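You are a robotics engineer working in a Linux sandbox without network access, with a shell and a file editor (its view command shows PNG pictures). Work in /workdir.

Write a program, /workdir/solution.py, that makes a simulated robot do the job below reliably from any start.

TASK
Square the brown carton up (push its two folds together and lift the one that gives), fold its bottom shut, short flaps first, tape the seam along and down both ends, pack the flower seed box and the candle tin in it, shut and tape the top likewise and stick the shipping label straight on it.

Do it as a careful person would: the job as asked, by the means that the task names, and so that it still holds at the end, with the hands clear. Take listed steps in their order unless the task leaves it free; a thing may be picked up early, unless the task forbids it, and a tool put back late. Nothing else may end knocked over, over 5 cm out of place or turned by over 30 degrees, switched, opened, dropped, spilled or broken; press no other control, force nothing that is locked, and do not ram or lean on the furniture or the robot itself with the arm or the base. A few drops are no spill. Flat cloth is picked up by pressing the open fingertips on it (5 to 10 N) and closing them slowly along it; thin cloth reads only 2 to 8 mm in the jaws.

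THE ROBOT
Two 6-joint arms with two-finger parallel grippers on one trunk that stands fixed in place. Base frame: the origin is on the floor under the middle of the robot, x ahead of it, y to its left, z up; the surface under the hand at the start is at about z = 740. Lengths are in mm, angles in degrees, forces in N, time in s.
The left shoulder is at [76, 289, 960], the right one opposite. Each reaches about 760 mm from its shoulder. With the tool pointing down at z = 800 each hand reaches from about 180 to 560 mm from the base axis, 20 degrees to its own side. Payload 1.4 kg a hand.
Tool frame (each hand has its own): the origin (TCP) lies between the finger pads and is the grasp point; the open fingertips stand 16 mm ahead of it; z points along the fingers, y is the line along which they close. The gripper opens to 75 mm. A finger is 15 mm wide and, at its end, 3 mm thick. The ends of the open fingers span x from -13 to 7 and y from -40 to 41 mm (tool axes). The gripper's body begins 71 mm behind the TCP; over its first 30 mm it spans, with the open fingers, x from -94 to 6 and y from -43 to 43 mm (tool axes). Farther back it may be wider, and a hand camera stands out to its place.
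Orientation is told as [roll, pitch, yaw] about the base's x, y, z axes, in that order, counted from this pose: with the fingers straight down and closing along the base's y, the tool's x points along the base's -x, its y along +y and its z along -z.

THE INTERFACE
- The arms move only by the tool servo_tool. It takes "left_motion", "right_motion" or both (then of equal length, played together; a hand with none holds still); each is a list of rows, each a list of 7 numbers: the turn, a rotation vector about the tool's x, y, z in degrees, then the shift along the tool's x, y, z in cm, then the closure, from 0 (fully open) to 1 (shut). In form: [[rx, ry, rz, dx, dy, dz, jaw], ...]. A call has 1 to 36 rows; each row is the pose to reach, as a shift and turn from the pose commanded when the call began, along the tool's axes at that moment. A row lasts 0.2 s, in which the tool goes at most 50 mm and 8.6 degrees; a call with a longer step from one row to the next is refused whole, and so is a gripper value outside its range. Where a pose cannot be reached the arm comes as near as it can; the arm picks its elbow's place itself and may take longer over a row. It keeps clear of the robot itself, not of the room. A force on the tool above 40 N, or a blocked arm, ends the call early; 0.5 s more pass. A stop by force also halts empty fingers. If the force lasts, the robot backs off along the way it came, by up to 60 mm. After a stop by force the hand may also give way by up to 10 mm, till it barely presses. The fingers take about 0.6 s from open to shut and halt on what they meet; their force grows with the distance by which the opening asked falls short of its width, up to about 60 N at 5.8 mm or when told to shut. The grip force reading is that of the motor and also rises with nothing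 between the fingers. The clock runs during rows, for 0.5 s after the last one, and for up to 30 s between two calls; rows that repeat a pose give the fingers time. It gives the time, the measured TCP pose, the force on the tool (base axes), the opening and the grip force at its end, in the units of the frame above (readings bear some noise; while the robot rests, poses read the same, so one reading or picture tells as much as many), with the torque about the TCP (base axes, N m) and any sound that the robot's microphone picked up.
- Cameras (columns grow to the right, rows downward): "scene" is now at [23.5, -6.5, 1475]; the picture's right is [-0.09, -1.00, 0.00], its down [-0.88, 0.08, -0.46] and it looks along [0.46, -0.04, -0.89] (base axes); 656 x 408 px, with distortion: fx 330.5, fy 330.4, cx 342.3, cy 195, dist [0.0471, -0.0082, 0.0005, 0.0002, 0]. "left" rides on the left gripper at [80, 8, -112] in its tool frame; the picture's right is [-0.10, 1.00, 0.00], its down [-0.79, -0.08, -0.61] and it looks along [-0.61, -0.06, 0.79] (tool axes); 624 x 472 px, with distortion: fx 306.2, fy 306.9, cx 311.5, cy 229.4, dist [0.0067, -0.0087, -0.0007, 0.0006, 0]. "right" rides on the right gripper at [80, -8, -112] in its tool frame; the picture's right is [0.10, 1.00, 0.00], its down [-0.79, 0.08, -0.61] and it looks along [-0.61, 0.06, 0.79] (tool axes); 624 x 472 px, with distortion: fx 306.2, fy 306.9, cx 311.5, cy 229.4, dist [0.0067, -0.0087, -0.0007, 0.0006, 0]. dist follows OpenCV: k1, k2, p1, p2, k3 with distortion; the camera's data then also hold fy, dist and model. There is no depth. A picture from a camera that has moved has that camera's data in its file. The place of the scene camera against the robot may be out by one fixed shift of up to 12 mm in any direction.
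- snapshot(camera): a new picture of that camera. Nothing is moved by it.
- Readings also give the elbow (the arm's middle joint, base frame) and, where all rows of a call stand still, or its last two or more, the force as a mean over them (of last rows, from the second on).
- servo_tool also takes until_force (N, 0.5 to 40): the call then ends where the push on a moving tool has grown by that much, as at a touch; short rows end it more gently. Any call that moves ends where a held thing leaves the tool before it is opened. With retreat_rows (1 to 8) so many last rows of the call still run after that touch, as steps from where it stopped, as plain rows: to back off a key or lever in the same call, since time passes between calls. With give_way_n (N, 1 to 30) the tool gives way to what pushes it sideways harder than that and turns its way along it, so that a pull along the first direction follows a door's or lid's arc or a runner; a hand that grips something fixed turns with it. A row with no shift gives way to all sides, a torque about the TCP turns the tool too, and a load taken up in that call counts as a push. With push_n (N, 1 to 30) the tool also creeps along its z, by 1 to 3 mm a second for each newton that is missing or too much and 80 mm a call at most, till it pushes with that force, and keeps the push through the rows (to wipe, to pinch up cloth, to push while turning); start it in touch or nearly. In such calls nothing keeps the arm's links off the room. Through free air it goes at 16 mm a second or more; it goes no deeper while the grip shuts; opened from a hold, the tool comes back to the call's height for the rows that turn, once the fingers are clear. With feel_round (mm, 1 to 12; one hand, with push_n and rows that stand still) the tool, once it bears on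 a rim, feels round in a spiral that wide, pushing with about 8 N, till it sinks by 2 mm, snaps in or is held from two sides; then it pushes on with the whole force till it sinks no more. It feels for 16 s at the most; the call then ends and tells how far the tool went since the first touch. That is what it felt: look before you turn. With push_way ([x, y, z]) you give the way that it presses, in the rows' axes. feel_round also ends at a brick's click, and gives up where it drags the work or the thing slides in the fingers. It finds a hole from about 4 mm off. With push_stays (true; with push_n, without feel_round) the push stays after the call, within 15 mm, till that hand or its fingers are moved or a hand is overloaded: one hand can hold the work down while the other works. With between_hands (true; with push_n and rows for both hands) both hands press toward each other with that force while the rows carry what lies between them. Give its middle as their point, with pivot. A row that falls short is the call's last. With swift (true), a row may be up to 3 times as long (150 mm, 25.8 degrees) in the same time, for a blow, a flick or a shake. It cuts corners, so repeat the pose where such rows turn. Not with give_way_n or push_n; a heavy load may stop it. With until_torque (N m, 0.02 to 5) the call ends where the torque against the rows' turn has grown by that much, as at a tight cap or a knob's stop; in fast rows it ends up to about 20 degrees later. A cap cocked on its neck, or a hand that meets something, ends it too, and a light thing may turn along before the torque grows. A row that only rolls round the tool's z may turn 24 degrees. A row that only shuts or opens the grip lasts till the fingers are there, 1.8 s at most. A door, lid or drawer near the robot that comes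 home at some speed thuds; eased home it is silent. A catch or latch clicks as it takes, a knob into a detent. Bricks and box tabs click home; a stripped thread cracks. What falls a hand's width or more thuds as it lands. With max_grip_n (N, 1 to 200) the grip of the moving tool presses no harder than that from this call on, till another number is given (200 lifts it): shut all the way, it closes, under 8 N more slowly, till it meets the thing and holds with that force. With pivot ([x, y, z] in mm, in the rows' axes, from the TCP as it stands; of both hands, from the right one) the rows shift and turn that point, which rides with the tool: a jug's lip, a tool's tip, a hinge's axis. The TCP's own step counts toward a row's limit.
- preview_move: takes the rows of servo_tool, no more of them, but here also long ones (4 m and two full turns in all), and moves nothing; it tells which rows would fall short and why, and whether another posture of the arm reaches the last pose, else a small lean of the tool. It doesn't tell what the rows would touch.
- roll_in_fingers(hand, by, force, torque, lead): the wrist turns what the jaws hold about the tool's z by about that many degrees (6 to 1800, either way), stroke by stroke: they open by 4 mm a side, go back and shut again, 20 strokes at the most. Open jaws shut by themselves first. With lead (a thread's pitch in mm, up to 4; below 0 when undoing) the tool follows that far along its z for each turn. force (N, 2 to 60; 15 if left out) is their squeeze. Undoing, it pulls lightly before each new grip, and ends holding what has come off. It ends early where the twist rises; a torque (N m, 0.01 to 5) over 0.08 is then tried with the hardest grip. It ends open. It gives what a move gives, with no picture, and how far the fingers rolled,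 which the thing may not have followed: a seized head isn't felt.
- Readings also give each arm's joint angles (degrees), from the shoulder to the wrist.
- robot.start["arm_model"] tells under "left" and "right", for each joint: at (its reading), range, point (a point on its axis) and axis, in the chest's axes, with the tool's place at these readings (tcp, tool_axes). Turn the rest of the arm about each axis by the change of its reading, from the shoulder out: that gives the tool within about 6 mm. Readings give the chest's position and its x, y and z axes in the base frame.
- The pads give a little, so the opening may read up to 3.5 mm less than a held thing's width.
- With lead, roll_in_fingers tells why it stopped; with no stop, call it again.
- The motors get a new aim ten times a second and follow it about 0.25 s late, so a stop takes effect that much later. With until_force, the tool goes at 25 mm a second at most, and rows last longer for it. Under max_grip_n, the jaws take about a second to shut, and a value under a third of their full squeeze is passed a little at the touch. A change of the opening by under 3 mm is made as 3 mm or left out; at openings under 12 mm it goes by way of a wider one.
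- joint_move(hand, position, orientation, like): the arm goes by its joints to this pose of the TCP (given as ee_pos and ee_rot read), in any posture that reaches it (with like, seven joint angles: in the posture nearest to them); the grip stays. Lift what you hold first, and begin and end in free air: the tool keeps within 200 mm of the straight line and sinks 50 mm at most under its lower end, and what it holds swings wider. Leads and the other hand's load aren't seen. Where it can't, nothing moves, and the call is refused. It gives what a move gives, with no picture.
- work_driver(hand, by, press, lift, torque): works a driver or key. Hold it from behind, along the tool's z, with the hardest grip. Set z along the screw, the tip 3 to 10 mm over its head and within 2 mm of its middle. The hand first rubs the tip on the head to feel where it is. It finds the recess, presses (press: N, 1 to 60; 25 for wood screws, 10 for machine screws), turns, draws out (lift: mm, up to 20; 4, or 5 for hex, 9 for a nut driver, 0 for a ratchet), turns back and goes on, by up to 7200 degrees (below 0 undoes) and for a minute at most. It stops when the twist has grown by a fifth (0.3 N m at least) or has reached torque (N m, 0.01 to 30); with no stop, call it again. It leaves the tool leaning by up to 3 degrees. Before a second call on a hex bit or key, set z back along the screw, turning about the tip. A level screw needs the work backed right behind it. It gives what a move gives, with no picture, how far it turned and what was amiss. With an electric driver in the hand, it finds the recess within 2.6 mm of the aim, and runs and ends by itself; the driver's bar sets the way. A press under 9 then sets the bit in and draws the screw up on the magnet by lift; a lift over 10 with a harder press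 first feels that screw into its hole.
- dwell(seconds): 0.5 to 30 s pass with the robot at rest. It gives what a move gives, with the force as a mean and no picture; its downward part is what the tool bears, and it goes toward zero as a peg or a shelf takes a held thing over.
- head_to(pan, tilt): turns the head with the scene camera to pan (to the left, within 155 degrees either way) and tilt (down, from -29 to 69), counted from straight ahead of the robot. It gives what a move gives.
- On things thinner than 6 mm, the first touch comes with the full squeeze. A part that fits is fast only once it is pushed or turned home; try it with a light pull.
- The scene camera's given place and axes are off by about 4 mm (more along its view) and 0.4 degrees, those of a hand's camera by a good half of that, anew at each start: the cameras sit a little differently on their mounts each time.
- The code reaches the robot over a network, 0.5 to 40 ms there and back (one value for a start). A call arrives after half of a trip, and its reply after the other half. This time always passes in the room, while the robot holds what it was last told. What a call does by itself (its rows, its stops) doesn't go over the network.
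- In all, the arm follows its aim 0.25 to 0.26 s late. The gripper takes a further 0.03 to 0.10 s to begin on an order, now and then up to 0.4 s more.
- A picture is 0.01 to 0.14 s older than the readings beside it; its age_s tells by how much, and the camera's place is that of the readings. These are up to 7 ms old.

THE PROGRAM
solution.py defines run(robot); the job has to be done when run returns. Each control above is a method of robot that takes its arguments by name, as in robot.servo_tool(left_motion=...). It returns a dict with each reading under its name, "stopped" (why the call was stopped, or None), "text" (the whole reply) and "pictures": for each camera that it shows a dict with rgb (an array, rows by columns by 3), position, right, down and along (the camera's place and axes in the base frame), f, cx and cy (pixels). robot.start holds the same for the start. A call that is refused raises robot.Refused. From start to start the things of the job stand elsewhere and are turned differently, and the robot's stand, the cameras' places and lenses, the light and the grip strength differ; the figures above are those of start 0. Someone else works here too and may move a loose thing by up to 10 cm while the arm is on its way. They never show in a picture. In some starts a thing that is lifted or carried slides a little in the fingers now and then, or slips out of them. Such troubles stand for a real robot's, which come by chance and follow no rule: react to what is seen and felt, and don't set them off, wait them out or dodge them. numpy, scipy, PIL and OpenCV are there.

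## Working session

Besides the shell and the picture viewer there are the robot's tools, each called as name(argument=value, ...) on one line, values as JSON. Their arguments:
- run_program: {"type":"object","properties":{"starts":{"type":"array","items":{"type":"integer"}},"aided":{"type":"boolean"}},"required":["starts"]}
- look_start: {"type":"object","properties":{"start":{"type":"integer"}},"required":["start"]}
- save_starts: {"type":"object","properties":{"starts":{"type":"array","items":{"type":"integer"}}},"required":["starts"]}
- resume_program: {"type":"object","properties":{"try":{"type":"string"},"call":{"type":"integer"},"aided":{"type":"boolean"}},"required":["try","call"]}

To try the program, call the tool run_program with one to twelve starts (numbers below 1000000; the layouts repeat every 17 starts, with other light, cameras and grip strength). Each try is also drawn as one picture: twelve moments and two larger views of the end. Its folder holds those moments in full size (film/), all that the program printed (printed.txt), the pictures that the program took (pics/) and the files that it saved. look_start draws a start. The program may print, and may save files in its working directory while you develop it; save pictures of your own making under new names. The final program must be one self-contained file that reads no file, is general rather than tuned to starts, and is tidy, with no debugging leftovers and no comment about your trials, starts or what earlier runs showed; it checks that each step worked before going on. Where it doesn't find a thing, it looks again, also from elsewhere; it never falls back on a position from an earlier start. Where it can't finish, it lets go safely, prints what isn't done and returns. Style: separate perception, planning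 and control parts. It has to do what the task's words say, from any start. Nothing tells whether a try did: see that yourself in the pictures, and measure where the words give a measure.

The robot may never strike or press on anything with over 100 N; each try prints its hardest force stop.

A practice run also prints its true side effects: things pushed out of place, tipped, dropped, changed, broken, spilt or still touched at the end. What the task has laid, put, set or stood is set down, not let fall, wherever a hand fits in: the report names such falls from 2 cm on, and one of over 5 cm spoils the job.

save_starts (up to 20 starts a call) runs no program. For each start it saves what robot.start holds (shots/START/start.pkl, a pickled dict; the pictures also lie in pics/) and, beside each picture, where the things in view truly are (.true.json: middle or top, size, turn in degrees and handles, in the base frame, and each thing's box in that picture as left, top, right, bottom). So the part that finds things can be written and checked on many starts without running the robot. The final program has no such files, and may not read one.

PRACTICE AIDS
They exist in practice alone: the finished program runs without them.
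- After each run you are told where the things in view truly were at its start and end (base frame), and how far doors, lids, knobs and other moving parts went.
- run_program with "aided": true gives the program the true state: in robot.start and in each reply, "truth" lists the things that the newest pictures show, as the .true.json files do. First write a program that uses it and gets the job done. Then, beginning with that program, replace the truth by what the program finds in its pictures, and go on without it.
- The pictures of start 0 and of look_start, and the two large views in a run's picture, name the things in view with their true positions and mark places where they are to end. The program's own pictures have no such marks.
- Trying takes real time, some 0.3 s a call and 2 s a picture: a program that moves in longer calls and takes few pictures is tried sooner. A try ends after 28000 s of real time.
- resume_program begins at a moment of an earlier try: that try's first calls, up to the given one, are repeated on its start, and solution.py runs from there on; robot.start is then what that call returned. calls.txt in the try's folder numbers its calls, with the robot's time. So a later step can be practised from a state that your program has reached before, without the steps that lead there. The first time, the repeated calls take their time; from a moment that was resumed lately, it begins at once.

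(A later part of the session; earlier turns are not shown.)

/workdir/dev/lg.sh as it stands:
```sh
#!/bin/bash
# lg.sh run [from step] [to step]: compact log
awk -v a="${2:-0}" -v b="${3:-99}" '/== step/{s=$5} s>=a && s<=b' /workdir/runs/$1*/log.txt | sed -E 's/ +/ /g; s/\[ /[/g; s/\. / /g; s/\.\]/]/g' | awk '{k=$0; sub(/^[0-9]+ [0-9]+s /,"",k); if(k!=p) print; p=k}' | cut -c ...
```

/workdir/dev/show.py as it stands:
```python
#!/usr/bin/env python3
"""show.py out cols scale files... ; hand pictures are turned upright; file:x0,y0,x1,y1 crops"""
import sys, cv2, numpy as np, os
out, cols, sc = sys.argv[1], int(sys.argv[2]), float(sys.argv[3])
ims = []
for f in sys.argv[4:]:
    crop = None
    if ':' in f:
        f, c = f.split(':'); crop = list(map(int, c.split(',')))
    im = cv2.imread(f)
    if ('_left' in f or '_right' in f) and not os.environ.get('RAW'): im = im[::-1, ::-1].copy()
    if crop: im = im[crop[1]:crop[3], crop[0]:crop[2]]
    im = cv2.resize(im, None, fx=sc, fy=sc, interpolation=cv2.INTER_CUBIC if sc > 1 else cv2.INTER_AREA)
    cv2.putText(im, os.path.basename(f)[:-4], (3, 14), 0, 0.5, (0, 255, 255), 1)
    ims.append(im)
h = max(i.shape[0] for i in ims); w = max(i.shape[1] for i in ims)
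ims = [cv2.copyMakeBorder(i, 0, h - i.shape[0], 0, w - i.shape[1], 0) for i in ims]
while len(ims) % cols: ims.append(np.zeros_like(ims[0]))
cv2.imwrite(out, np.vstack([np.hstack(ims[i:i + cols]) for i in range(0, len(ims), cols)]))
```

run_program(starts=[58,59,60,61,62,63,69,72], aided=true)

```text
start 58: the program ran to its end; ended at 1258 s after 1227 calls; force stops 0; side effects: none; picture: runs/093_start58/film.png
truly, at the start (base frame, mm): brown carton middle [439.0, -166.0, 742.0], turned -104.0 degrees; flower seed box middle [393.0, 54.0, 760.0], turned -5.0 degrees; brown carton inside top [396.0, -155.0, 818.0], turned -104.0 degrees; candle tin middle [365.0, 161.0, 761.0], turned 73.0 degrees; shipping label middle [621.0, 59.0, 815.0], turned -82.0 degrees; brown carton front bottom flap middle [353.0, -144.0, 742.0], turned to 0.0 degrees (shut 90.0, open 0.0); spare tape roll middle [435.0, 305.0, 764.0], turned -90.0 degrees; brown carton left bottom flap middle [365.0, -111.0, 748.0], turned to 0.0 degrees (shut 90.0, open 0.0); brown carton back bottom flap middle [315.0, -289.0, 751.0], turned to 0.0 degrees (shut 90.0, open 0.0); brown carton left wall middle [447.0, -132.0, 748.0], turned to 2.0 degrees (shut 90.0, open 0.0); brown carton back wall middle [401.0, -311.0, 751.0], turned to 178.0 degrees (shut 90.0, open 0.0); brown carton left top flap middle [530.0, -153.0, 748.0], turned to 0.0 degrees (shut 90.0, open 0.0); brown carton front top flap middle [525.0, -188.0, 742.0], turned to 0.0 degrees (shut 90.0, open 0.0); brown carton back top flap middle [487.0, -333.0, 751.0], turned to 0.0 degrees (shut 90.0, open 0.0); label feeder middle [646.0, 63.0, 777.0], turned -82.0 degrees; spare printer roll middle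 [655.0, 275.0, 780.0], turned -90.0 degrees
truly, at the end (base frame, mm): brown carton middle [461.0, -188.0, 792.0], turned -165.0 degrees; candle tin middle [417.0, -100.0, 766.0], turned -88.0 degrees; shipping label middle [621.0, 59.0, 815.0], turned -82.0 degrees; spare tape roll middle [435.0, 305.0, 764.0], turned -90.0 degrees; brown carton right wall middle [330.0, -143.0, 792.0], turned to 87.9 degrees (shut 90.0, open 0.0); brown carton right top flap middle [366.0, -132.0, 839.0], turned to 90.2 degrees (shut 90.0, open 0.0); brown carton back wall middle [415.0, -41.0, 792.0], turned to 92.1 degrees (shut 90.0, open 0.0); green tape gun middle [527.0, -646.0, 769.0], turned -7.0 degrees
truly, parts that move: brown carton front bottom flap turns from 90 (shut) to 0 (open) degrees: 0 at the start, -0.9 to 90.3 on the way, 90 at the end; brown carton left bottom flap turns from 90 (shut) to 0 (open) degrees: 0 at the start, 0 to 141.3 on the way, 89.7 at the end; brown carton back bottom flap turns from 90 (shut) to 0 (open) degrees: 0 at the start, -11.2 to 90.3 on the way, 90 at the end; brown carton left wall turns from 90 (shut) to 0 (open) degrees: 2 at the start, 2 to 135 on the way, 87.9 at the end; brown carton back wall turns from 90 (shut) to 0 (open) degrees: 178 at the start, 45 to 178 on the way, 92.1 at the end; brown carton left top flap turns from 90 (shut) to 0 (open) degrees: 0 at the start, 0 to 149.3 on the way, 90.7 at the end; brown carton front top flap turns from 90 (shut) to 0 (open) degrees: 0 at the start, -1.2 to 90.3 on the way, 90.3 at the end; brown carton back top flap turns from 90 (shut) to 0 (open) degrees: 0 at the start, -1.4 to 90.3 on the way, 90.3 at the end
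[0:0] [1:6] [2:52] [3:52] [4:86] [5:86] [6:110] [7:156] [8:207] [9:227] [10:397] [11:565] [12:629] [13:673] [14:719] [15:871] [16:1049] trouble: the fingers have missed the label
trouble: the fingers have missed the label
trouble: the fingers have missed the label
trouble: the fingers have missed the label
trouble: the fingers have missed the label
not done: stick the label on

start 59: the program ran to its end; ended at 1182 s after 1207 calls; force stops 0; side effects: none; picture: runs/093_start59/film.png
truly, at the start (base frame, mm): brown carton middle [419.0, -165.0, 742.0], turned -86.0 degrees; flower seed box middle [402.0, 94.0, 760.0], turned 97.0 degrees; brown carton inside top [374.0, -168.0, 818.0], turned -86.0 degrees; candle tin middle [396.0, 254.0, 761.0], turned -19.0 degrees; shipping label middle [572.0, 125.0, 815.0], turned -81.0 degrees; brown carton left bottom flap middle [332.0, -136.0, 748.0], turned to 0.0 degrees (shut 90.0, open 0.0); brown carton front bottom flap middle [330.0, -171.0, 742.0], turned to 0.0 degrees (shut 90.0, open 0.0); brown carton left wall middle [417.0, -130.0, 748.0], turned to 2.0 degrees (shut 90.0, open 0.0); brown carton left top flap middle [501.0, -125.0, 748.0], turned to 0.0 degrees (shut 90.0, open 0.0); brown carton front top flap middle [507.0, -159.0, 742.0], turned to 0.0 degrees (shut 90.0, open 0.0); brown carton back bottom flap middle [340.0, -321.0, 751.0], turned to 0.0 degrees (shut 90.0, open 0.0); spare tape roll middle [435.0, 355.0, 764.0], turned -90.0 degrees; brown carton back wall middle [429.0, -315.0, 751.0], turned to 178.0 degrees (shut 90.0, open 0.0); brown carton back top flap middle [517.0, -309.0, 751.0], turned to 0.0 degrees (shut 90.0, open 0.0); label feeder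 middle [598.0, 129.0, 777.0], turned -81.0 degrees
truly, at the end (base frame, mm): brown carton middle [450.0, -185.0, 792.0], turned -167.0 degrees; shipping label middle [427.0, -82.0, 845.0], turned -76.0 degrees; spare tape roll middle [435.0, 355.0, 764.0], turned -90.0 degrees; green tape gun middle [508.0, -601.0, 769.0], turned 4.0 degrees; brown carton back wall middle [409.0, -37.0, 792.0], turned to 92.6 degrees (shut 90.0, open 0.0); brown carton right wall middle [321.0, -136.0, 792.0], turned to 87.4 degrees (shut 90.0, open 0.0); brown carton right top flap middle [358.0, -126.0, 839.0], turned to 90.0 degrees (shut 90.0, open 0.0)
truly, parts that move: brown carton left bottom flap turns from 90 (shut) to 0 (open) degrees: 0 at the start, 0 to 146.8 on the way, 89.7 at the end; brown carton front bottom flap turns from 90 (shut) to 0 (open) degrees: 0 at the start, -0.9 to 90.3 on the way, 90 at the end; brown carton left wall turns from 90 (shut) to 0 (open) degrees: 2 at the start, 2 to 135 on the way, 87.4 at the end; brown carton left top flap turns from 90 (shut) to 0 (open) degrees: 0 at the start, 0 to 154.6 on the way, 93.6 at the end; brown carton front top flap turns from 90 (shut) to 0 (open) degrees: 0 at the start, -3 to 90.4 on the way, 90.3 at the end; brown carton back bottom flap turns from 90 (shut) to 0 (open) degrees: 0 at the start, -13.5 to 90.3 on the way, 90 at the end; brown carton back wall turns from 90 (shut) to 0 (open) degrees: 178 at the start, 45 to 178 on the way, 92.6 at the end; brown carton back top flap turns from 90 (shut) to 0 (open) degrees: 0 at the start, -1.3 to 90.3 on the way, 90.3 at the end
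[0:0] [1:6] [2:51] [3:51] [4:86] [5:86] [6:110] [7:155] [8:202] [9:222] [10:454] [11:620] [12:690] [13:734] [14:782] [15:946] [16:1106] end [1207, 1181.8]

start 60: the program ran to its end; ended at 1279 s after 1285 calls; force stops 0; side effects: none; picture: runs/093_start60/film.png
truly, at the start (base frame, mm): brown carton middle [482.0, -253.0, 742.0], turned -89.0 degrees; flower seed box middle [461.0, -54.0, 760.0], turned 169.0 degrees; brown carton inside top [438.0, -253.0, 818.0], turned -89.0 degrees; candle tin middle [391.0, 61.0, 761.0], turned -118.0 degrees; shipping label middle [595.0, 63.0, 815.0], turned -113.0 degrees; brown carton left bottom flap middle [397.0, -219.0, 748.0], turned to 0.0 degrees (shut 90.0, open 0.0); brown carton front bottom flap middle [394.0, -254.0, 742.0], turned to 0.0 degrees (shut 90.0, open 0.0); brown carton back bottom flap middle [396.0, -404.0, 751.0], turned to 0.0 degrees (shut 90.0, open 0.0); brown carton left wall middle [482.0, -217.0, 748.0], turned to 2.0 degrees (shut 90.0, open 0.0); brown carton back wall middle [484.0, -402.0, 751.0], turned to 178.0 degrees (shut 90.0, open 0.0); brown carton left top flap middle [567.0, -216.0, 748.0], turned to 0.0 degrees (shut 90.0, open 0.0); brown carton front top flap middle [571.0, -251.0, 742.0], turned to 0.0 degrees (shut 90.0, open 0.0); brown carton back top flap middle [573.0, -401.0, 751.0], turned to 0.0 degrees (shut 90.0, open 0.0); spare tape roll middle [485.0, 255.0, 764.0], turned -90.0 degrees; label feeder middle [619.0, 53.0, 777.0], turned -113.0 degrees
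truly, at the end (base frame, mm): brown carton middle [459.0, -187.0, 792.0], turned -166.0 degrees; shipping label middle [435.0, -84.0, 845.0], turned -76.0 degrees; spare tape roll middle [485.0, 255.0, 764.0], turned -90.0 degrees; green tape gun middle [548.0, -586.0, 769.0], turned 7.0 degrees; brown carton back wall middle [421.0, -38.0, 792.0], turned to 89.9 degrees (shut 90.0, open 0.0); brown carton right wall middle [331.0, -140.0, 792.0], turned to 90.1 degrees (shut 90.0, open 0.0)
truly, parts that move: brown carton left bottom flap turns from 90 (shut) to 0 (open) degrees: 0 at the start, 0 to 148 on the way, 89.7 at the end; brown carton front bottom flap turns from 90 (shut) to 0 (open) degrees: 0 at the start, -0.6 to 90.3 on the way, 90 at the end; brown carton back bottom flap turns from 90 (shut) to 0 (open) degrees: 0 at the start, -15 to 90.3 on the way, 90 at the end; brown carton left wall turns from 90 (shut) to 0 (open) degrees: 2 at the start, 2 to 135 on the way, 90.1 at the end; brown carton back wall turns from 90 (shut) to 0 (open) degrees: 178 at the start, 45 to 178 on the way, 89.9 at the end; brown carton left top flap turns from 90 (shut) to 0 (open) degrees: 0 at the start, 0 to 150.1 on the way, 91.1 at the end; brown carton front top flap turns from 90 (shut) to 0 (open) degrees: 0 at the start, -1.8 to 90.4 on the way, 90.3 at the end; brown carton back top flap turns from 90 (shut) to 0 (open) degrees: 0 at the start, -5.3 to 90.4 on the way, 90.3 at the end
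[0:0] [1:6] [2:51] [3:51] trouble: the flower seed box has been moved
trouble: the flower seed box has been moved
trouble: the flower seed box has been moved
[4:153] [5:192] [6:216] [7:263] [8:316] [9:336] [10:514] [11:686] [12:752] [13:797] [14:839] [15:981] [16:1150] trouble: the shipping label is not to be seen
end [1285, 1278.6]

start 61: the program ran to its end; ended at 305 s after 277 calls; force stops 0; side effects: wo candle was dropped, not set down; candle tin was let fall 25 cm into its place; picture: runs/093_start61/film.png
truly, at the start (base frame, mm): flower seed box middle [255.0, 47.0, 760.0], turned 131.0 degrees; brown carton inside top [291.0, -179.0, 818.0], turned -99.0 degrees; candle tin middle [417.0, 144.0, 761.0], turned 163.0 degrees; shipping label middle [525.0, 116.0, 815.0], turned -76.0 degrees; spare tape roll middle [335.0, 355.0, 764.0], turned -90.0 degrees; brown carton left wall middle [341.0, -152.0, 748.0], turned to 2.0 degrees (shut 90.0, open 0.0); brown carton front top flap middle [423.0, -201.0, 742.0], turned to 0.0 degrees (shut 90.0, open 0.0); brown carton left top flap middle [425.0, -165.0, 748.0], turned to 0.0 degrees (shut 90.0, open 0.0); brown carton back wall middle [312.0, -334.0, 751.0], turned to 178.0 degrees (shut 90.0, open 0.0); brown carton back top flap middle [399.0, -349.0, 751.0], turned to 0.0 degrees (shut 90.0, open 0.0); brown carton front bottom flap middle [248.0, -172.0, 742.0], turned to 0.0 degrees (shut 90.0, open 0.0); brown carton left bottom flap middle [257.0, -138.0, 748.0], turned to 0.0 degrees (shut 90.0, open 0.0); brown carton back bottom flap middle [224.0, -320.0, 751.0], turned to 0.0 degrees (shut 90.0, open 0.0); spare printer roll middle [555.0, 325.0, 780.0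], turned -90.0 degrees; green tape gun middle [450.0, -557.0, 769.0], turned 13.0 degrees; leaflet middle [761.0, -158.0, 873.0], turned -88.0 degrees
truly, at the end (base frame, mm): brown carton middle [335.0, -187.0, 742.0], turned -99.0 degrees; flower seed box middle [365.0, 240.0, 760.0], turned -180.0 degrees; brown carton inside top [291.0, -179.0, 818.0], turned -99.0 degrees; candle tin middle [641.0, -150.0, 767.0], turned 2.0 degrees; shipping label middle [525.0, 116.0, 815.0], turned -76.0 degrees; spare tape roll middle [335.0, 355.0, 764.0], turned -90.0 degrees; brown carton right bottom flap middle [222.0, -356.0, 744.0], turned to -0.0 degrees (shut 90.0, open 0.0); brown carton right wall middle [306.0, -369.0, 744.0], turned to 2.0 degrees (shut 90.0, open 0.0); brown carton back bottom flap middle [224.0, -320.0, 751.0], turned to 0.0 degrees (shut 90.0, open 0.0); brown carton back wall middle [312.0, -334.0, 751.0], turned to 178.0 degrees (shut 90.0, open 0.0); brown carton right top flap middle [390.0, -383.0, 744.0], turned to -0.0 degrees (shut 90.0, open 0.0); green tape gun middle [450.0, -557.0, 769.0], turned 13.0 degrees; brown carton back top flap middle [399.0, -349.0, 751.0], turned to 0.0 degrees (shut 90.0, open 0.0); spare tape roll middle [415.0, -755.0, 764.0], turned -90.0 degrees; spare printer roll middle [555.0, 325.0, 780.0], turned -90.0 degrees; brown carton front bottom flap middle [248.0, -172.0, 742.0], turned to 0.0 degrees (shut 90.0, open 0.0)
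truly, parts that move: brown carton left wall turns from 90 (shut) to 0 (open) degrees: 2 at the start, 2 to 2 on the way, 2 at the end; brown carton front top flap turns from 90 (shut) to 0 (open) degrees: 0 at the start, 0 to 0 on the way, 0 at the end; brown carton left top flap turns from 90 (shut) to 0 (open) degrees: 0 at the start, 0 to 0 on the way, 0 at the end; brown carton back wall turns from 90 (shut) to 0 (open) degrees: 178 at the start, 178 to 178 on the way, 178 at the end; brown carton back top flap turns from 90 (shut) to 0 (open) degrees: 0 at the start, 0 to 0 on the way, 0 at the end; brown carton front bottom flap turns from 90 (shut) to 0 (open) degrees: 0 at the start, 0 to 0 on the way, 0 at the end; brown carton left bottom flap turns from 90 (shut) to 0 (open) degrees: 0 at the start, 0 to 0 on the way, 0 at the end; brown carton back bottom flap turns from 90 (shut) to 0 (open) degrees: 0 at the start, 0 to 0 on the way, 0 at the end
[0:0] [1:6] [2:51] [3:51] [4:86] trouble: the right arm has no free way
trouble: stopped in row 19 (right hand): the held thing left the tool
trouble: the candle tin is not between the fingers
trouble: the candle tin is not between the fingers
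trouble: the candle tin is not between the fingers
trouble: the candle tin is not between the fingers
not done: set the candle tin aside

start 62: the program ran to its end; ended at 341 s after 282 calls; force stops 0; side effects: wo seeds is still touched; picture: runs/093_start62/film.png
truly, at the start (base frame, mm): brown carton middle [413.0, -253.0, 742.0], turned -72.0 degrees; flower seed box middle [419.0, -30.0, 760.0], turned -161.0 degrees; brown carton inside top [371.0, -267.0, 818.0], turned -72.0 degrees; candle tin middle [368.0, 119.0, 761.0], turned -63.0 degrees; shipping label middle [528.0, 145.0, 815.0], turned -112.0 degrees; brown carton left bottom flap middle [321.0, -247.0, 748.0], turned to 0.0 degrees (shut 90.0, open 0.0); brown carton front bottom flap middle [329.0, -281.0, 742.0], turned to 0.0 degrees (shut 90.0, open 0.0); brown carton left wall middle [402.0, -220.0, 748.0], turned to 2.0 degrees (shut 90.0, open 0.0); spare tape roll middle [435.0, 305.0, 764.0], turned -90.0 degrees; brown carton back bottom flap middle [376.0, -424.0, 751.0], turned to 0.0 degrees (shut 90.0, open 0.0); brown carton left top flap middle [482.0, -193.0, 748.0], turned to 0.0 degrees (shut 90.0, open 0.0); brown carton back wall middle [460.0, -395.0, 751.0], turned to 178.0 degrees (shut 90.0, open 0.0); brown carton front top flap middle [497.0, -225.0, 742.0], turned to 0.0 degrees (shut 90.0, open 0.0); brown carton back top flap middle [545.0, -367.0, 751.0], turned to 0.0 degrees (shut 90.0, open 0.0); label feeder middle [552.0, 136.0, 777.0], turned -112.0 degrees; spare printer roll middle [655.0, 275.0, 780.0], turned -90.0 degrees
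truly, at the end (base frame, mm): brown carton middle [413.0, -253.0, 742.0], turned -72.0 degrees; flower seed box middle [295.0, 196.0, 761.0], turned 140.0 degrees; brown carton inside top [371.0, -267.0, 818.0], turned -72.0 degrees; candle tin middle [429.0, 65.0, 761.0], turned -69.0 degrees; shipping label middle [528.0, 145.0, 815.0], turned -112.0 degrees; spare tape roll middle [435.0, 305.0, 764.0], turned -90.0 degrees; label feeder middle [552.0, 136.0, 777.0], turned -112.0 degrees; spare printer roll middle [655.0, 275.0, 780.0], turned -90.0 degrees; brown carton left top flap middle [482.0, -193.0, 748.0], turned to 0.0 degrees (shut 90.0, open 0.0); brown carton left wall middle [402.0, -220.0, 748.0], turned to 2.0 degrees (shut 90.0, open 0.0); brown carton left bottom flap middle [321.0, -247.0, 748.0], turned to 0.0 degrees (shut 90.0, open 0.0); brown carton front top flap middle [497.0, -225.0, 742.0], turned to 0.0 degrees (shut 90.0, open 0.0)
truly, parts that move: brown carton left bottom flap turns from 90 (shut) to 0 (open) degrees: 0 at the start, 0 to 0 on the way, 0 at the end; brown carton front bottom flap turns from 90 (shut) to 0 (open) degrees: 0 at the start, 0 to 0 on the way, 0 at the end; brown carton left wall turns from 90 (shut) to 0 (open) degrees: 2 at the start, 2 to 2 on the way, 2 at the end; brown carton back bottom flap turns from 90 (shut) to 0 (open) degrees: 0 at the start, 0 to 0 on the way, 0 at the end; brown carton left top flap turns from 90 (shut) to 0 (open) degrees: 0 at the start, 0 to 0 on the way, 0 at the end; brown carton back wall turns from 90 (shut) to 0 (open) degrees: 178 at the start, 178 to 178 on the way, 178 at the end; brown carton front top flap turns from 90 (shut) to 0 (open) degrees: 0 at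 the start, 0 to 0 on the way, 0 at the end; brown carton back top flap turns from 90 (shut) to 0 (open) degrees: 0 at the start, 0 to 0 on the way, 0 at the end
[0:0] [1:6] [2:52] [3:52] trouble: the right hand is held up by something
trouble: the right hand is held up by something
trouble: the right hand is held up by something
trouble: the right hand is held up by something
trouble: the flower seed box is not to be seen
trouble: the right hand is held up by something
trouble: the right hand is held up by something
trouble: the right hand is held up by something
trouble: the flower seed box is not to be seen
trouble: the right hand is held up by something
trouble: the right hand is held up by something
trouble: the right hand is held up by something
trouble: the flower seed box is not to be seen
trouble: the right hand is held up by something
trouble: the right hand is held up by something
trouble: the right hand is held up by something
trouble: the flower seed box is not to be seen
trouble: the right hand is held up by something
trouble: the right hand is held up by something
trouble: the right hand is held up by something
not done: set the flower seed box aside

start 63: the program ran to its end; ended at 1196 s after 1210 calls; force stops 0; side effects: none; picture: runs/093_start63/film.png
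truly, at the start (base frame, mm): brown carton middle [445.0, -132.0, 742.0], turned -78.0 degrees; flower seed box middle [276.0, 130.0, 760.0], turned 114.0 degrees; brown carton inside top [402.0, -142.0, 818.0], turned -78.0 degrees; candle tin middle [300.0, 231.0, 761.0], turned -129.0 degrees; shipping label middle [593.0, 71.0, 815.0], turned -86.0 degrees; brown carton left bottom flap middle [355.0, -116.0, 748.0], turned to 0.0 degrees (shut 90.0, open 0.0); brown carton front bottom flap middle [359.0, -151.0, 742.0], turned to 0.0 degrees (shut 90.0, open 0.0); brown carton left wall middle [438.0, -98.0, 748.0], turned to 2.0 degrees (shut 90.0, open 0.0); brown carton back bottom flap middle [391.0, -298.0, 751.0], turned to 0.0 degrees (shut 90.0, open 0.0); brown carton left top flap middle [521.0, -80.0, 748.0], turned to 0.0 degrees (shut 90.0, open 0.0); brown carton front top flap middle [532.0, -113.0, 742.0], turned to 0.0 degrees (shut 90.0, open 0.0); spare tape roll middle [385.0, 355.0, 764.0], turned -90.0 degrees; brown carton back wall middle [477.0, -279.0, 751.0], turned to 178.0 degrees (shut 90.0, open 0.0); label feeder middle [619.0, 72.0, 777.0], turned -86.0 degrees; brown carton back top flap middle [564.0, -260.0, 751.0], turned to 0.0 degrees (shut 90.0, open 0.0)
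truly, at the end (base frame, mm): brown carton middle [456.0, -187.0, 792.0], turned -167.0 degrees; shipping label middle [430.0, -82.0, 845.0], turned -77.0 degrees; spare tape roll middle [385.0, 355.0, 764.0], turned -90.0 degrees; green tape gun middle [481.0, -537.0, 769.0], turned 14.0 degrees; spare tape roll middle [465.0, -755.0, 764.0], turned -90.0 degrees; brown carton back wall middle [414.0, -39.0, 792.0], turned to 92.6 degrees (shut 90.0, open 0.0); spare printer roll middle [605.0, 325.0, 780.0], turned -90.0 degrees; brown carton right wall middle [326.0, -139.0, 792.0], turned to 87.4 degrees (shut 90.0, open 0.0); brown carton right top flap middle [363.0, -129.0, 839.0], turned to 90.0 degrees (shut 90.0, open 0.0)
truly, parts that move: brown carton left bottom flap turns from 90 (shut) to 0 (open) degrees: 0 at the start, 0 to 144.7 on the way, 89.7 at the end; brown carton front bottom flap turns from 90 (shut) to 0 (open) degrees: 0 at the start, -1.7 to 90.3 on the way, 90 at the end; brown carton left wall turns from 90 (shut) to 0 (open) degrees: 2 at the start, 2 to 135 on the way, 87.4 at the end; brown carton back bottom flap turns from 90 (shut) to 0 (open) degrees: 0 at the start, -10.8 to 90.3 on the way, 90 at the end; brown carton left top flap turns from 90 (shut) to 0 (open) degrees: 0 at the start, 0 to 151.1 on the way, 91.8 at the end; brown carton front top flap turns from 90 (shut) to 0 (open) degrees: 0 at the start, -2.6 to 90.4 on the way, 90.3 at the end; brown carton back wall turns from 90 (shut) to 0 (open) degrees: 178 at the start, 45 to 178 on the way, 92.6 at the end; brown carton back top flap turns from 90 (shut) to 0 (open) degrees: 0 at the start, -1.8 to 90.3 on the way, 90.3 at the end
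[0:0] [1:6] [2:51] [3:51] [4:89] [5:89] [6:135] [7:182] [8:235] [9:257] [10:433] [11:609] [12:672] [13:716] [14:762] [15:932] [16:1101] end [1210, 1195.9]

start 69: the program ran to its end; ended at 1174 s after 1195 calls; force stops 0; side effects: none; picture: runs/093_start69/film.png
truly, at the start (base frame, mm): brown carton middle [474.0, -265.0, 742.0], turned -75.0 degrees; flower seed box middle [502.0, -58.0, 760.0], turned -146.0 degrees; brown carton inside top [431.0, -277.0, 818.0], turned -75.0 degrees; candle tin middle [560.0, 66.0, 761.0], turned 85.0 degrees; shipping label middle [673.0, 47.0, 815.0], turned -116.0 degrees; brown carton left bottom flap middle [383.0, -254.0, 748.0], turned to 0.0 degrees (shut 90.0, open 0.0); brown carton front bottom flap middle [389.0, -289.0, 742.0], turned to 0.0 degrees (shut 90.0, open 0.0); brown carton left wall middle [465.0, -231.0, 748.0], turned to 2.0 degrees (shut 90.0, open 0.0); brown carton back bottom flap middle [428.0, -433.0, 751.0], turned to 0.0 degrees (shut 90.0, open 0.0); brown carton back wall middle [514.0, -410.0, 751.0], turned to 178.0 degrees (shut 90.0, open 0.0); brown carton left top flap middle [547.0, -209.0, 748.0], turned to 0.0 degrees (shut 90.0, open 0.0); spare tape roll middle [485.0, 255.0, 764.0], turned -90.0 degrees; brown carton front top flap middle [560.0, -242.0, 742.0], turned to 0.0 degrees (shut 90.0, open 0.0); brown carton back top flap middle [600.0, -386.0, 751.0], turned to 0.0 degrees (shut 90.0, open 0.0)
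truly, at the end (base frame, mm): brown carton middle [450.0, -178.0, 792.0], turned -166.0 degrees; shipping label middle [425.0, -73.0, 845.0], turned -76.0 degrees; spare tape roll middle [485.0, 255.0, 764.0], turned -90.0 degrees; green tape gun middle [525.0, -598.0, 769.0], turned 8.0 degrees; brown carton back wall middle [407.0, -30.0, 792.0], turned to 92.6 degrees (shut 90.0, open 0.0); brown carton back top flap middle [416.0, -67.0, 843.0], turned to 90.2 degrees (shut 90.0, open 0.0); brown carton right wall middle [320.0, -131.0, 792.0], turned to 87.4 degrees (shut 90.0, open 0.0)
truly, parts that move: brown carton left bottom flap turns from 90 (shut) to 0 (open) degrees: 0 at the start, 0 to 143.8 on the way, 89.7 at the end; brown carton front bottom flap turns from 90 (shut) to 0 (open) degrees: 0 at the start, -1.6 to 90.3 on the way, 90 at the end; brown carton left wall turns from 90 (shut) to 0 (open) degrees: 2 at the start, 2 to 135 on the way, 87.4 at the end; brown carton back bottom flap turns from 90 (shut) to 0 (open) degrees: 0 at the start, -14.8 to 90.3 on the way, 90 at the end; brown carton back wall turns from 90 (shut) to 0 (open) degrees: 178 at the start, 45 to 178 on the way, 92.6 at the end; brown carton left top flap turns from 90 (shut) to 0 (open) degrees: 0 at the start, 0 to 146.2 on the way, 89.9 at the end; brown carton front top flap turns from 90 (shut) to 0 (open) degrees: 0 at the start, -2.1 to 90.3 on the way, 90.2 at the end; brown carton back top flap turns from 90 (shut) to 0 (open) degrees: 0 at the start, -0.6 to 90.3 on the way, 90.2 at the end
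[0:0] [1:6] [2:52] [3:52] [4:92] [5:129] [6:155] [7:200] [8:251] [9:271] [10:431] [11:605] [12:669] [13:715] [14:761] [15:913] [16:1083] end [1195, 1173.6]

start 72: the program ran to its end; ended at 1163 s after 1210 calls; force stops 0; side effects: none; picture: runs/093_start72/film.png
truly, at the start (base frame, mm): brown carton middle [399.0, -160.0, 742.0], turned -95.0 degrees; flower seed box middle [315.0, 69.0, 760.0], turned 167.0 degrees; brown carton inside top [355.0, -156.0, 818.0], turned -95.0 degrees; candle tin middle [388.0, 216.0, 761.0], turned 12.0 degrees; shipping label middle [567.0, 91.0, 815.0], turned -122.0 degrees; brown carton front bottom flap middle [311.0, -152.0, 742.0], turned to 0.0 degrees (shut 90.0, open 0.0); brown carton left bottom flap middle [318.0, -117.0, 748.0], turned to 0.0 degrees (shut 90.0, open 0.0); brown carton left wall middle [402.0, -125.0, 748.0], turned to 2.0 degrees (shut 90.0, open 0.0); brown carton back bottom flap middle [297.0, -301.0, 751.0], turned to 0.0 degrees (shut 90.0, open 0.0); brown carton back wall middle [385.0, -310.0, 751.0], turned to 178.0 degrees (shut 90.0, open 0.0); brown carton front top flap middle [488.0, -169.0, 742.0], turned to 0.0 degrees (shut 90.0, open 0.0); brown carton left top flap middle [487.0, -133.0, 748.0], turned to 0.0 degrees (shut 90.0, open 0.0); brown carton back top flap middle [473.0, -318.0, 751.0], turned to 0.0 degrees (shut 90.0, open 0.0); label feeder middle [589.0, 77.0, 777.0], turned -122.0 degrees; spare tape roll middle [385.0, 355.0, 764.0], turned -90.0 degrees; green tape gun middle [468.0, -521.0, 769.0], turned 5.0 degrees
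truly, at the end (base frame, mm): brown carton middle [453.0, -181.0, 792.0], turned -167.0 degrees; shipping label middle [429.0, -82.0, 845.0], turned -77.0 degrees; spare tape roll middle [385.0, 355.0, 764.0], turned -90.0 degrees; green tape gun middle [464.0, -526.0, 769.0], turned 6.0 degrees; spare tape roll middle [465.0, -755.0, 764.0], turned -90.0 degrees; brown carton back wall middle [412.0, -33.0, 792.0], turned to 92.6 degrees (shut 90.0, open 0.0); spare printer roll middle [605.0, 325.0, 780.0], turned -90.0 degrees
truly, parts that move: brown carton front bottom flap turns from 90 (shut) to 0 (open) degrees: 0 at the start, -0.6 to 90.3 on the way, 90 at the end; brown carton left bottom flap turns from 90 (shut) to 0 (open) degrees: 0 at the start, 0 to 146.7 on the way, 89.7 at the end; brown carton left wall turns from 90 (shut) to 0 (open) degrees: 2 at the start, 2 to 135 on the way, 87.4 at the end; brown carton back bottom flap turns from 90 (shut) to 0 (open) degrees: 0 at the start, -11.6 to 90.3 on the way, 90 at the end; brown carton back wall turns from 90 (shut) to 0 (open) degrees: 178 at the start, 45 to 178 on the way, 92.6 at the end; brown carton front top flap turns from 90 (shut) to 0 (open) degrees: 0 at the start, -1.4 to 90.3 on the way, 90.2 at the end; brown carton left top flap turns from 90 (shut) to 0 (open) degrees: 0 at the start, 0 to 147.9 on the way, 89.9 at the end; brown carton back top flap turns from 90 (shut) to 0 (open) degrees: 0 at the start, -2.7 to 90.1 on the way, 89.9 at the end
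[0:0] [1:6] [2:51] [3:51] [4:87] [5:87] [6:139] [7:186] [8:239] [9:263] [10:449] [11:619] [12:685] [13:731] [14:777] [15:935] [16:1101] end [1210, 1163.4]
```

```bash
cd /workdir; dev/lg.sh 093_start58 16 16 | grep -v "pic \|find carton\|refit" | head -16; echo; dev/lg.sh 093_start61 2 4 | grep -v "pic " | head -40; echo;  dev/lg.sh 093_start62 3 3 | grep -v "pic " | head -20; echo; dev/lg.sh 093_start60 3 3 | grep -v "pic " | head -34;  dev/lg.sh 093_start60 16 16 | head
```

```text
1049 1089s == step 16 stick the label on
1049 1089s find shipping label [619.8 58.9 8 ] [] q0.92 true [621 59 -82]
1059 1102s approach right shipping label [631.9 63.9 8.1]
1061 1103s label [620.2 60.5 7.9] z 8.0
1077 1112s !! trouble: the fingers have missed the label
1084 1123s find shipping label [619.7 58.9 7.9] [] q0.93 true [621 59 -82]
1094 1135s approach right shipping label [630.7 64.3 7.8]
1096 1136s label [619.4 61.1 7.9] z 7.5
1112 1145s !! trouble: the fingers have missed the label
1121 1158s find shipping label [619.8 59 8 ] [] q0.92 true [621 59 -82]
1131 1169s approach right shipping label [629 64.2 7.9]
1133 1170s label [619.7 61.4 8 ] z 6.0
1149 1180s !! trouble: the fingers have missed the label
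1156 1191s find shipping label [619.7 59 7.7] [] q0.92 true [621 59 -82]
1166 1202s approach right shipping label [630.5 64 8.2]
1168 1204s label [620.1 61.2 8 ] z 6.5

51 67s == step 2 plan the places
51 67s find carton [332 -187.4 -99.4] [] q0.95
51 67s find shipping label [524.5 114.4 13.5] [] q0.93 true [525 116 -76]
51 67s find tape gun [442.2 -558.3 13.7] [] q0.72
51 67s find flower seed box [253.9 47.7 130.5] [] q0.82 true [255 47 131]
51 67s find candle tin [416.5 143.7 15.9] [] q0.84 true [417 144 163]
51 67s plan_places [[395, -95, -80], [400, -125, -90], [430, -130, 0], [385, -70, -90], [430, -110, 12]]
51 67s == step 3 set the flower seed box aside
51 67s find flower seed box [253.9 47.7 130.5] [] q0.82 true [255 47 131]
51 67s best_grip left flower seed box 16.0
51 67s best_grip right flower seed box 16.0
57 92s refit q0.84 d3
57 92s approach left flower seed box [254.5 44.8 130.5]
69 102s grip left 41.2
86 119s find flower seed box [365.1 241.2 0.3] [] q0.84 true [365 240 -180]
86 119s best_grip left flower seed box 15.3
86 119s == step 4 set the candle tin aside
86 119s find candle tin [416.4 143.3 10.4] [] q0.84 true [417 144 163]
86 119s best_grip left candle tin 9.6
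86 119s best_grip right candle tin 11.3
96 131s refit q0.60 d24
96 131s approach right candle tin [429 148.5 10.4]
108 139s grip right 52.8
111 141s SHORT right hand would fall short: row 29, 30, 31, 32 (row 29: the arm would meet the other arm; short by 14.0 mm and 2.0 degrees; no clear posture reaches the last pose from h
112 141s SHORT right hand would fall short: row 30, 31, 32, 33 (row 30: the arm would meet the other arm; short by 3.0 mm and 0.0 degrees; no clear posture reaches the last pose from he
113 141s SHORT right hand would fall short: row 28, 29, 30, 31 (row 28: the arm would meet the other arm; short by 16.0 mm and 2.0 degrees; no clear posture reaches the last pose from h
114 141s SHORT right hand would fall short: row 29, 30, 31, 32 (row 29: the arm would meet the other arm; short by 14.0 mm and 2.0 degrees; no clear posture reaches the last pose from h
115 141s SHORT right hand would fall short: row 30, 31, 32, 33 (row 30: the arm would meet the other arm; short by 3.0 mm and 0.0 degrees; no clear posture reaches the last pose from he
116 141s SHORT right hand would fall short: row 28, 29, 30, 31 (row 28: the arm would meet the other arm; short by 16.0 mm and 2.0 degrees; no clear posture reaches the last pose from h
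116 141s !! trouble: the right arm has no free way
121 148s SHORT right hand would fall short: row 34, 35, 36 (row 34: the arm would meet the other arm; short by 7.0 mm and 1.0 degrees; no clear posture reaches the last pose from here; 
124 158s SHORT right hand would fall short: row 2, 3, 4 (row 2: the arm would meet the other arm; short by 4.0 mm and 1.0 degrees; no clear posture reaches the last pose from here; it d
125 158s SHORT right hand would fall short: row 34, 35, 36 (row 34: the arm would meet the other arm; short by 8.0 mm and 1.0 degrees; no clear posture reaches the last pose from here; 
126 158s SHORT right hand would fall short: row 36 (row 36: the arm would meet the other arm; short by 6.0 mm and 1.0 degrees; no clear posture reaches the last pose from here; it does 
128 164s STOP stopped in row 19 (right hand): the held thing left the tool; the commanded pose is now the measured one
128 164s HEARD thud
129 165s !! trouble: stopped in row 19 (right hand): the held thing left the tool
138 175s find candle tin [646.9 -155.9 -9.3] [] q0.49 true [643 -149 4]
138 175s best_grip left candle tin -4.9
138 175s best_grip right candle tin 6.7

52 72s == step 3 set the flower seed box aside
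52 72s find flower seed box [418.9 -30.9 19.5] [] q0.90 true [419 -30 -161]
52 72s best_grip left flower seed box 9.6
52 72s best_grip right flower seed box 15.2
62 98s refit q0.91 d7
62 98s approach right flower seed box [423.8 -26.4 19.4]
74 108s grip right 41.2
82 121s settle ('right', '335,208,787', 'lag', '16,24,25', '59,82,20,78,98,99')
82 121s !! trouble: the right hand is held up by something
92 130s settle ('right', '335,208,787', 'lag', '16,28,25', '59,81,23,77,98,99')
92 130s !! trouble: the right hand is held up by something
102 138s settle ('right', '335,208,787', 'lag', '19,29,25', '59,78,27,75,99,99')
102 138s !! trouble: the right hand is held up by something
112 146s settle ('right', '335,208,787', 'lag', '19,28,25', '59,80,25,76,98,99')
112 146s !! trouble: the right hand is held up by something
126 163s !! trouble: the flower seed box is not to be seen
134 176s settle ('right', '335,208,787', 'lag', '15,25,25', '59,79,27,74,98,99')
134 176s !! trouble: the right hand is held up by something
146 192s settle ('right', '335,208,787', 'lag', '17,30,25', '59,80,24,77,98,99')
146 192s !! trouble: the right hand is held up by something

51 69s == step 3 set the flower seed box aside
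51 69s find flower seed box [458.3 -50.2 -10.3] [] q0.88 true [461 -54 169]
51 69s best_grip left flower seed box 11.2
51 69s best_grip right flower seed box 15.2
55 93s refit q0.88 d6
55 93s approach left flower seed box [461.6 -54 -11.1]
61 97s !! trouble: the flower seed box has been moved
68 104s find flower seed box [458.6 -49.9 -10.9] [] q0.89 true [461 -54 169]
68 104s best_grip left flower seed box 11.3
68 104s best_grip right flower seed box 15.2
78 111s refit q0.88 d5
78 111s approach left flower seed box [463.4 -52.2 -10.8]
84 114s !! trouble: the flower seed box has been moved
91 121s find flower seed box [458.5 -49.7 -11.7] [] q0.89 true [461 -54 169]
91 121s best_grip left flower seed box 11.3
91 121s best_grip right flower seed box 15.2
102 129s refit q0.88 d7
102 129s approach left flower seed box [462.3 -54.1 -11.2]
108 133s !! trouble: the flower seed box has been moved
115 140s find flower seed box [458.7 -49.9 -11.2] [] q0.89 true [461 -54 169]
115 140s best_grip left flower seed box 11.3
115 140s best_grip right flower seed box 15.2
120 146s refit q0.88 d5
120 146s approach left flower seed box [461.6 -54 -11 ]
132 155s grip left 41.3
153 180s find flower seed box [355.1 216 59.9] [] q0.82 true [359 212 59]
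153 180s best_grip left flower seed box 15.3
1150 1162s == step 16 stick the label on
1150 1162s find carton [436 -112.7 14.5] [90 86 81 84] q0.96
1152 1166s pic RT=91 w=90 c[459, -187, 792] y-165 t90
1159 1172s !! trouble: the shipping label is not to be seen
1160 1172s pic RT=91 w=90 c[459, -187, 792] y-165 t90
1160 1172s find carton [436.1 -112.5 14.6] [91 87 81 84] q0.96
1162 1174s pic RT=91 w=90 c[459, -187, 792] y-165 t90
1167 1179s find shipping label [594.2 63.9 -24.1] [] q0.91 true [595 63 -114]
1178 1189s refit q0.86 d5
1178 1189s approach left shipping label [592 64.2 -22.3]
```

```bash
cd /workdir && for d in runs/0[5-9]*; do awk -v d=${d#runs/} '/== step/{s=$5} /!! trouble: stopped.*held thing/{print d, "step", s, $1, $2}' $d/log.txt 2>/dev/null; done; ls -d runs/0[5-9]* | wc -l; sed -n 125,150p src/c_planning.py; P=runs/093_start60/pics; ls $P/*left.png | sed 's/.*\///' | sort -n | head -12 | tr '\n' ' '; ls $P/*scene.png | sed 's/.*\///' | sort -n | tail -14 | tr '\n' ' '; ls runs/093_start61/pics/*.png | sed 's/.*\///' | sort -n | sed -n 18,34p | tr '\n' ' '
```

```text
061_start15 step 7 195 256s
063_start15 step 10 491 572s
064_start0 step 12 696 758s
064_start0 step 13 905 980s
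065_start0 step 15 1169 1218s
069_start23 step 10 409 520s
074_start22 step 10 517 614s
074_start24 step 3 77 130s
074_start24 step 16 1155 1256s
077_start26 step 3 70 114s
077_start26 step 13 754 833s
077_start27 step 10 653 719s
085_start47 step 14 877 911s
087_start51 step 4 139 150s
087_start51 step 10 617 643s
087_start51 step 15 1097 1090s
093_start61 step 4 129 165s
91


def best_of(arm, options, costs, gap, obstacles, enough=10.0):
    """Index and comfort of the best among lists of poses; a cost weighs like a degree or mm of comfort."""
    ease = comfort(arm, np.array(options), hand_balls(gap), obstacles).min(-1)
    best = int(np.argmax(np.minimum(ease, enough) + 2 * np.minimum(ease, 2) - np.asarray(costs, float)))
    return best, ease[best]


def find_route(arm, q0, q1, balls, obstacles, margin):
    """Joint angles of a free way from q0 to q1 and by how much it misses the margin; a cross-entropy search."""
    model = arm.model
    ends = np.minimum(clearances(arm, np.array([q0, q1]), balls, obstacles) - 1, margin)
    places = model.fk(np.array([q0, q1]))[:, :3, 3]
    knots = vec(0, 0.12, 0.37, 0.63, 0.88, 1)
    spread = np.array([np.interp(np.linspace(0, 1, 33), knots, w) for w in np.eye(6)]).T
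    straight = q0 + knots[:, None] * (q1 - q0)
    low, high = model.lo + arm.offset + 4, model.hi + arm.offset - 4

    def judge(ways):
        q = spread @ ways
        away = np.linalg.norm(model.fk(q)[..., None, :3, 3] - places, axis=-1)
        need = np.minimum((ends + 0.25 * away[..., None]).min(-2), margin)
        short = np.maximum(need - clearances(arm, q, balls, obstacles), 0).max(-1)
        return short.max(-1), np.sqrt((np.diff(ways, axis=-2) ** 2).sum((-1, -2))) + 4 * short.sum(-1) + 10 * short.max(-1)

000_left.png 012_left.png 016_left.png 021_left.png 025_left.png 031_left.png 066_left.png 073_left.png 092_left.png 098_left.png 118_left.png 124_left.png 1063_scene.png 1064_scene.png 1192_scene.png 1194_scene.png 1196_scene.png 1198_scene.png 1200_scene.png 1202_scene.png 1204_scene.png 1206_scene.png 1208_scene.png 1241_scene.png 1250_scene.png 1327_scene.png 101_scene.png 112_right.png 118_right.png 158_scene.png 162_right.png 169_right.png 175_right.png 189_scene.png 199_right.png 208_right.png 214_right.png 228_scene.png 238_right.png 247_right.png 253_right.png 267_scene.png 277_right.png 
```

```bash
cd /workdir && P=runs/093_start60/pics; Q=runs/093_start61/pics; python3 dev/show.py tmp/a.png 3 0.62 $P/066_left.png $P/073_left.png $P/1192_scene.png $Q/112_right.png $Q/118_right.png $Q/158_scene.png
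```

```text
(no output)
```

View /workdir/tmp/a.png

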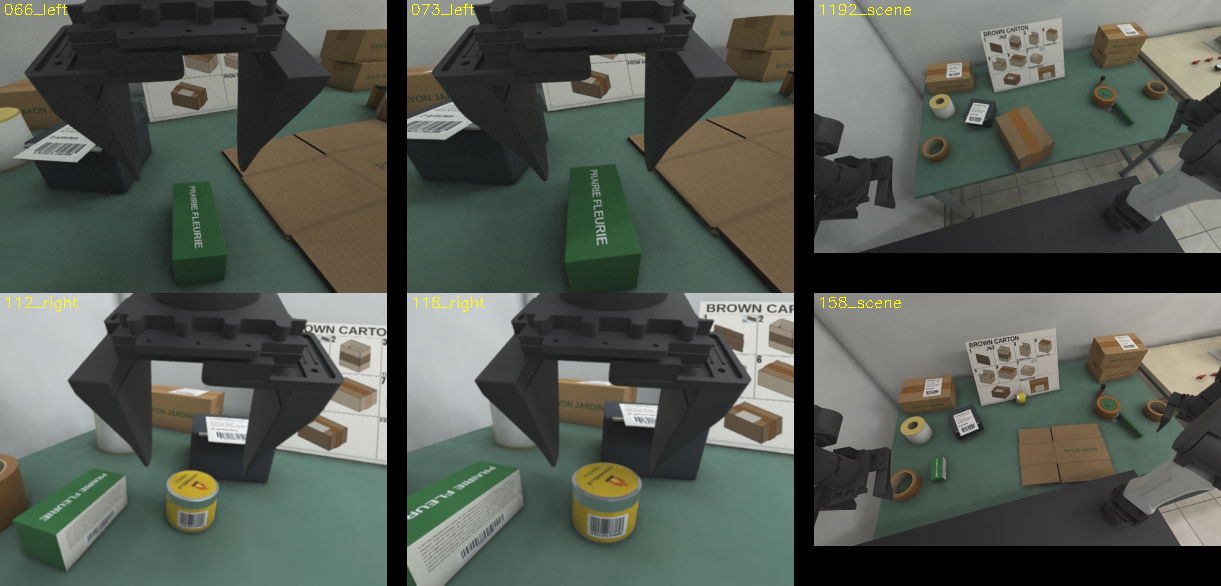

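```bash
cd /workdir && sed -n 1,112p src/b_perception.py
```

```text
# ====================================================================================== perception

LONG, SHORT, WALL, CARD = 223.0, 153.0, 101.0, 3.5
SHORT_HINGE, LONG_HINGE, SHORT_TIP, LONG_TIP = 47.0, 50.5, 124.0, 127.0
CLOSED_END = LONG_HINGE + CARD / 2
ROLLER = vec(141, -51, 28)
FEEDER_TOP = 75.0


def sample(image, px, outside=np.nan):
    """Bilinear values of a float image at pixel positions (..., 2)."""
    flat = np.asarray(px, np.float32).reshape(-1, 2)
    grid = np.vstack([flat, np.zeros((-len(flat) % 1024, 2), np.float32)]).reshape(-1, 1024, 2)
    out = cv2.remap(image, grid[..., 0], grid[..., 1], cv2.INTER_LINEAR,
                    borderMode=cv2.BORDER_CONSTANT, borderValue=outside)
    return out.ravel()[:len(flat)].reshape(np.shape(px)[:-1])


class View:
    """A picture with its camera: projects points, casts rays and tells what its pixels look like."""

    def __init__(self, picture, name, tool=None):
        self.name, self.tool = name, tool
        self.rgb = np.ascontiguousarray(picture['rgb'], np.uint8)
        self.K = np.array([[picture['f'], 0, picture['cx']], [0, picture.get('fy', picture['f']), picture['cy']], [0, 0, 1.0]])
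        self.dist = np.array(picture.get('dist', np.zeros(5)), float)
        U, _, Vt = np.linalg.svd(np.column_stack([picture['right'], picture['down'], picture['along']]))
        self.T = self.told = pose(picture['position'], U @ Vt)
        self.smooth = cv2.GaussianBlur(self.rgb.astype(np.float32), (0, 0), 0.7)
        r, g, _ = np.moveaxis(self.smooth, -1, 0)
        self.warm = (r - g) / (r + g + 10)
        self.hidden = np.zeros(self.warm.shape, np.uint8)

    @cached_property
    def tones(self):
        """Redness, blueness and brightness on a log scale, counted from those of the green table."""
        r, g, b = np.moveaxis(np.log(self.smooth + 4), -1, 0)
        tones = np.stack([r - g, b - g, g])
        table = (np.abs(tones[0] + 0.25) < 0.1) & (np.abs(tones[1] + 0.12) < 0.08) & (g > 3.8)
        usual = np.median(tones[:, table], axis=1) if table.sum() > 3000 else vec(-0.24, -0.12, 4.7)
        return (tones - usual[:, None, None]).astype(np.float32)

    @cached_property
    def maps(self):
        """For each kind of surface, from -1 where a pixel is not of it to 1 where it is; 0 where the robot hides it."""
        red, blue, light = self.tones
        brown = 0.35 * red - 0.94 * blue
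        tint = np.hypot(red, blue)
        neutral = 1.6 - np.hypot(red - 0.24, blue - 0.09) / 0.14
        paper = cv2.morphologyEx(light, cv2.MORPH_CLOSE, np.ones((5, 5) if self.name == 'scene' else (9, 9), np.uint8))
        shaded = np.where((light < -1.0) & (red > 0.2), 0.55, 0)
        shares = dict(card=np.maximum(np.minimum(red / 0.45, brown / 0.3), shaded), thing=tint / 0.23, table=1 - tint / 0.23,
                      green=np.minimum(-red / 0.12, -blue / 0.14), yellow=(-blue - 0.2) / 0.8,
                      pale=np.minimum(paper / 0.55, neutral + 0.5), dark=np.minimum(-light / 0.55, neutral + 0.3))
        return {name: np.float32(np.clip(5 * share - 2.5, -1, 1) * (self.hidden == 0)) for name, share in shares.items()}

    def hide(self, solids):
        for solid in solids:
            ahead = solid[(solid - self.T[:3, 3]) @ self.T[:3, 2] > 20]
            if len(ahead) > 2:
                cv2.fillConvexPoly(self.hidden, cv2.convexHull(self.project(ahead).round().astype(np.int32)), 1)

    def project(self, points, T=None):
        T = self.T if T is None else T
        c = (np.asarray(points, float) - T[:3, 3]) @ T[:3, :3]
        z = np.maximum(c[..., 2], 1.0)
        x, y = c[..., 0] / z, c[..., 1] / z
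        r2 = np.minimum(x * x + y * y, 4.0)
        k1, k2, p1, p2, k3 = self.dist
        g = 1 + r2 * (k1 + r2 * (k2 + r2 * k3))
        xd = x * g + 2 * p1 * x * y + p2 * (r2 + 2 * x * x)
        yd = y * g + p1 * (r2 + 2 * y * y) + 2 * p2 * x * y
        return np.stack([self.K[0, 0] * xd + self.K[0, 2], self.K[1, 1] * yd + self.K[1, 2]], -1)

    def on_level(self, px, height):
        """Where the rays of these pixels are at that height over the table."""
        flat = cv2.undistortPoints(np.asarray(px, float).reshape(-1, 1, 2), self.K, self.dist).reshape(-1, 2)
        rays = np.c_[flat, np.ones(len(flat))] @ self.T[:3, :3].T
        return self.T[:3, 3] + rays * ((TABLE + height - self.T[2, 3]) / np.minimum(rays[:, 2], -1e-3))[:, None]

    def read(self, kind, points):
        return sample(self.maps[kind], self.project(points), 0)

    def blobs(self, kind, height, least):
        """Middles of the patches of one kind that are at least that wide, taken to lie at that height."""
        mask = cv2.morphologyEx((self.maps[kind] > 0).astype(np.uint8), cv2.MORPH_CLOSE, np.ones((5, 5), np.uint8))
        _, _, stats, centres = cv2.connectedComponentsWithStats(mask)
        places = self.on_level(centres, height)
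        widths = np.sqrt(stats[:, cv2.CC_STAT_AREA]) * ((places - self.T[:3, 3]) @ self.T[:3, 2]) / self.K[0, 0]
        near = (np.abs(places[:, 0] - 500) < 350) & (np.abs(places[:, 1]) < 850)
        return places[1:][((widths > least) & near)[1:]]

    def normals(self, points, along, outward, T):
        """Pixel positions of edge points and the unit normals of their edges in the picture."""
        p = self.project(points, T)
        t = self.project(points + along, T) - p
        n = np.c_[t[:, 1], -t[:, 0]] / (np.linalg.norm(t, axis=1)[:, None] + 1e-9)
        return p, n * np.sign(((self.project(points + outward, T) - p) * n).sum(1))[:, None]

    def card_edges(self, p, n, reach):
        """Where brown card meets the green table along each normal; and which were found."""
        s = np.arange(-reach - 2.5, reach + 2.6, 0.5)
        warm = np.nan_to_num(sample(self.warm, p[:, None] + n[:, None] * s[:, None]))
        fall = (warm[:, 4:-6] - warm[:, 6:-4]) * ((warm[:, :-10] > 0.04) & (warm[:, 10:] < -0.05))
        weight = np.maximum(fall, 0) * (np.abs(np.arange(fall.shape[1]) - fall.argmax(1)[:, None]) <= 3)
        off = (weight * s[5:-5]).sum(1) / np.maximum(weight.sum(1), 1e-9)
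        return p + n * off[:, None], fall.max(1) > 0.02


# Shapes: each gives, for the kinds of surface that it shows, convex solids in a frame on the table.

def carton_solids(corner=90.0, upper=(0, 0, 0, 0), lower=(0, 0, 0, 0)):
```

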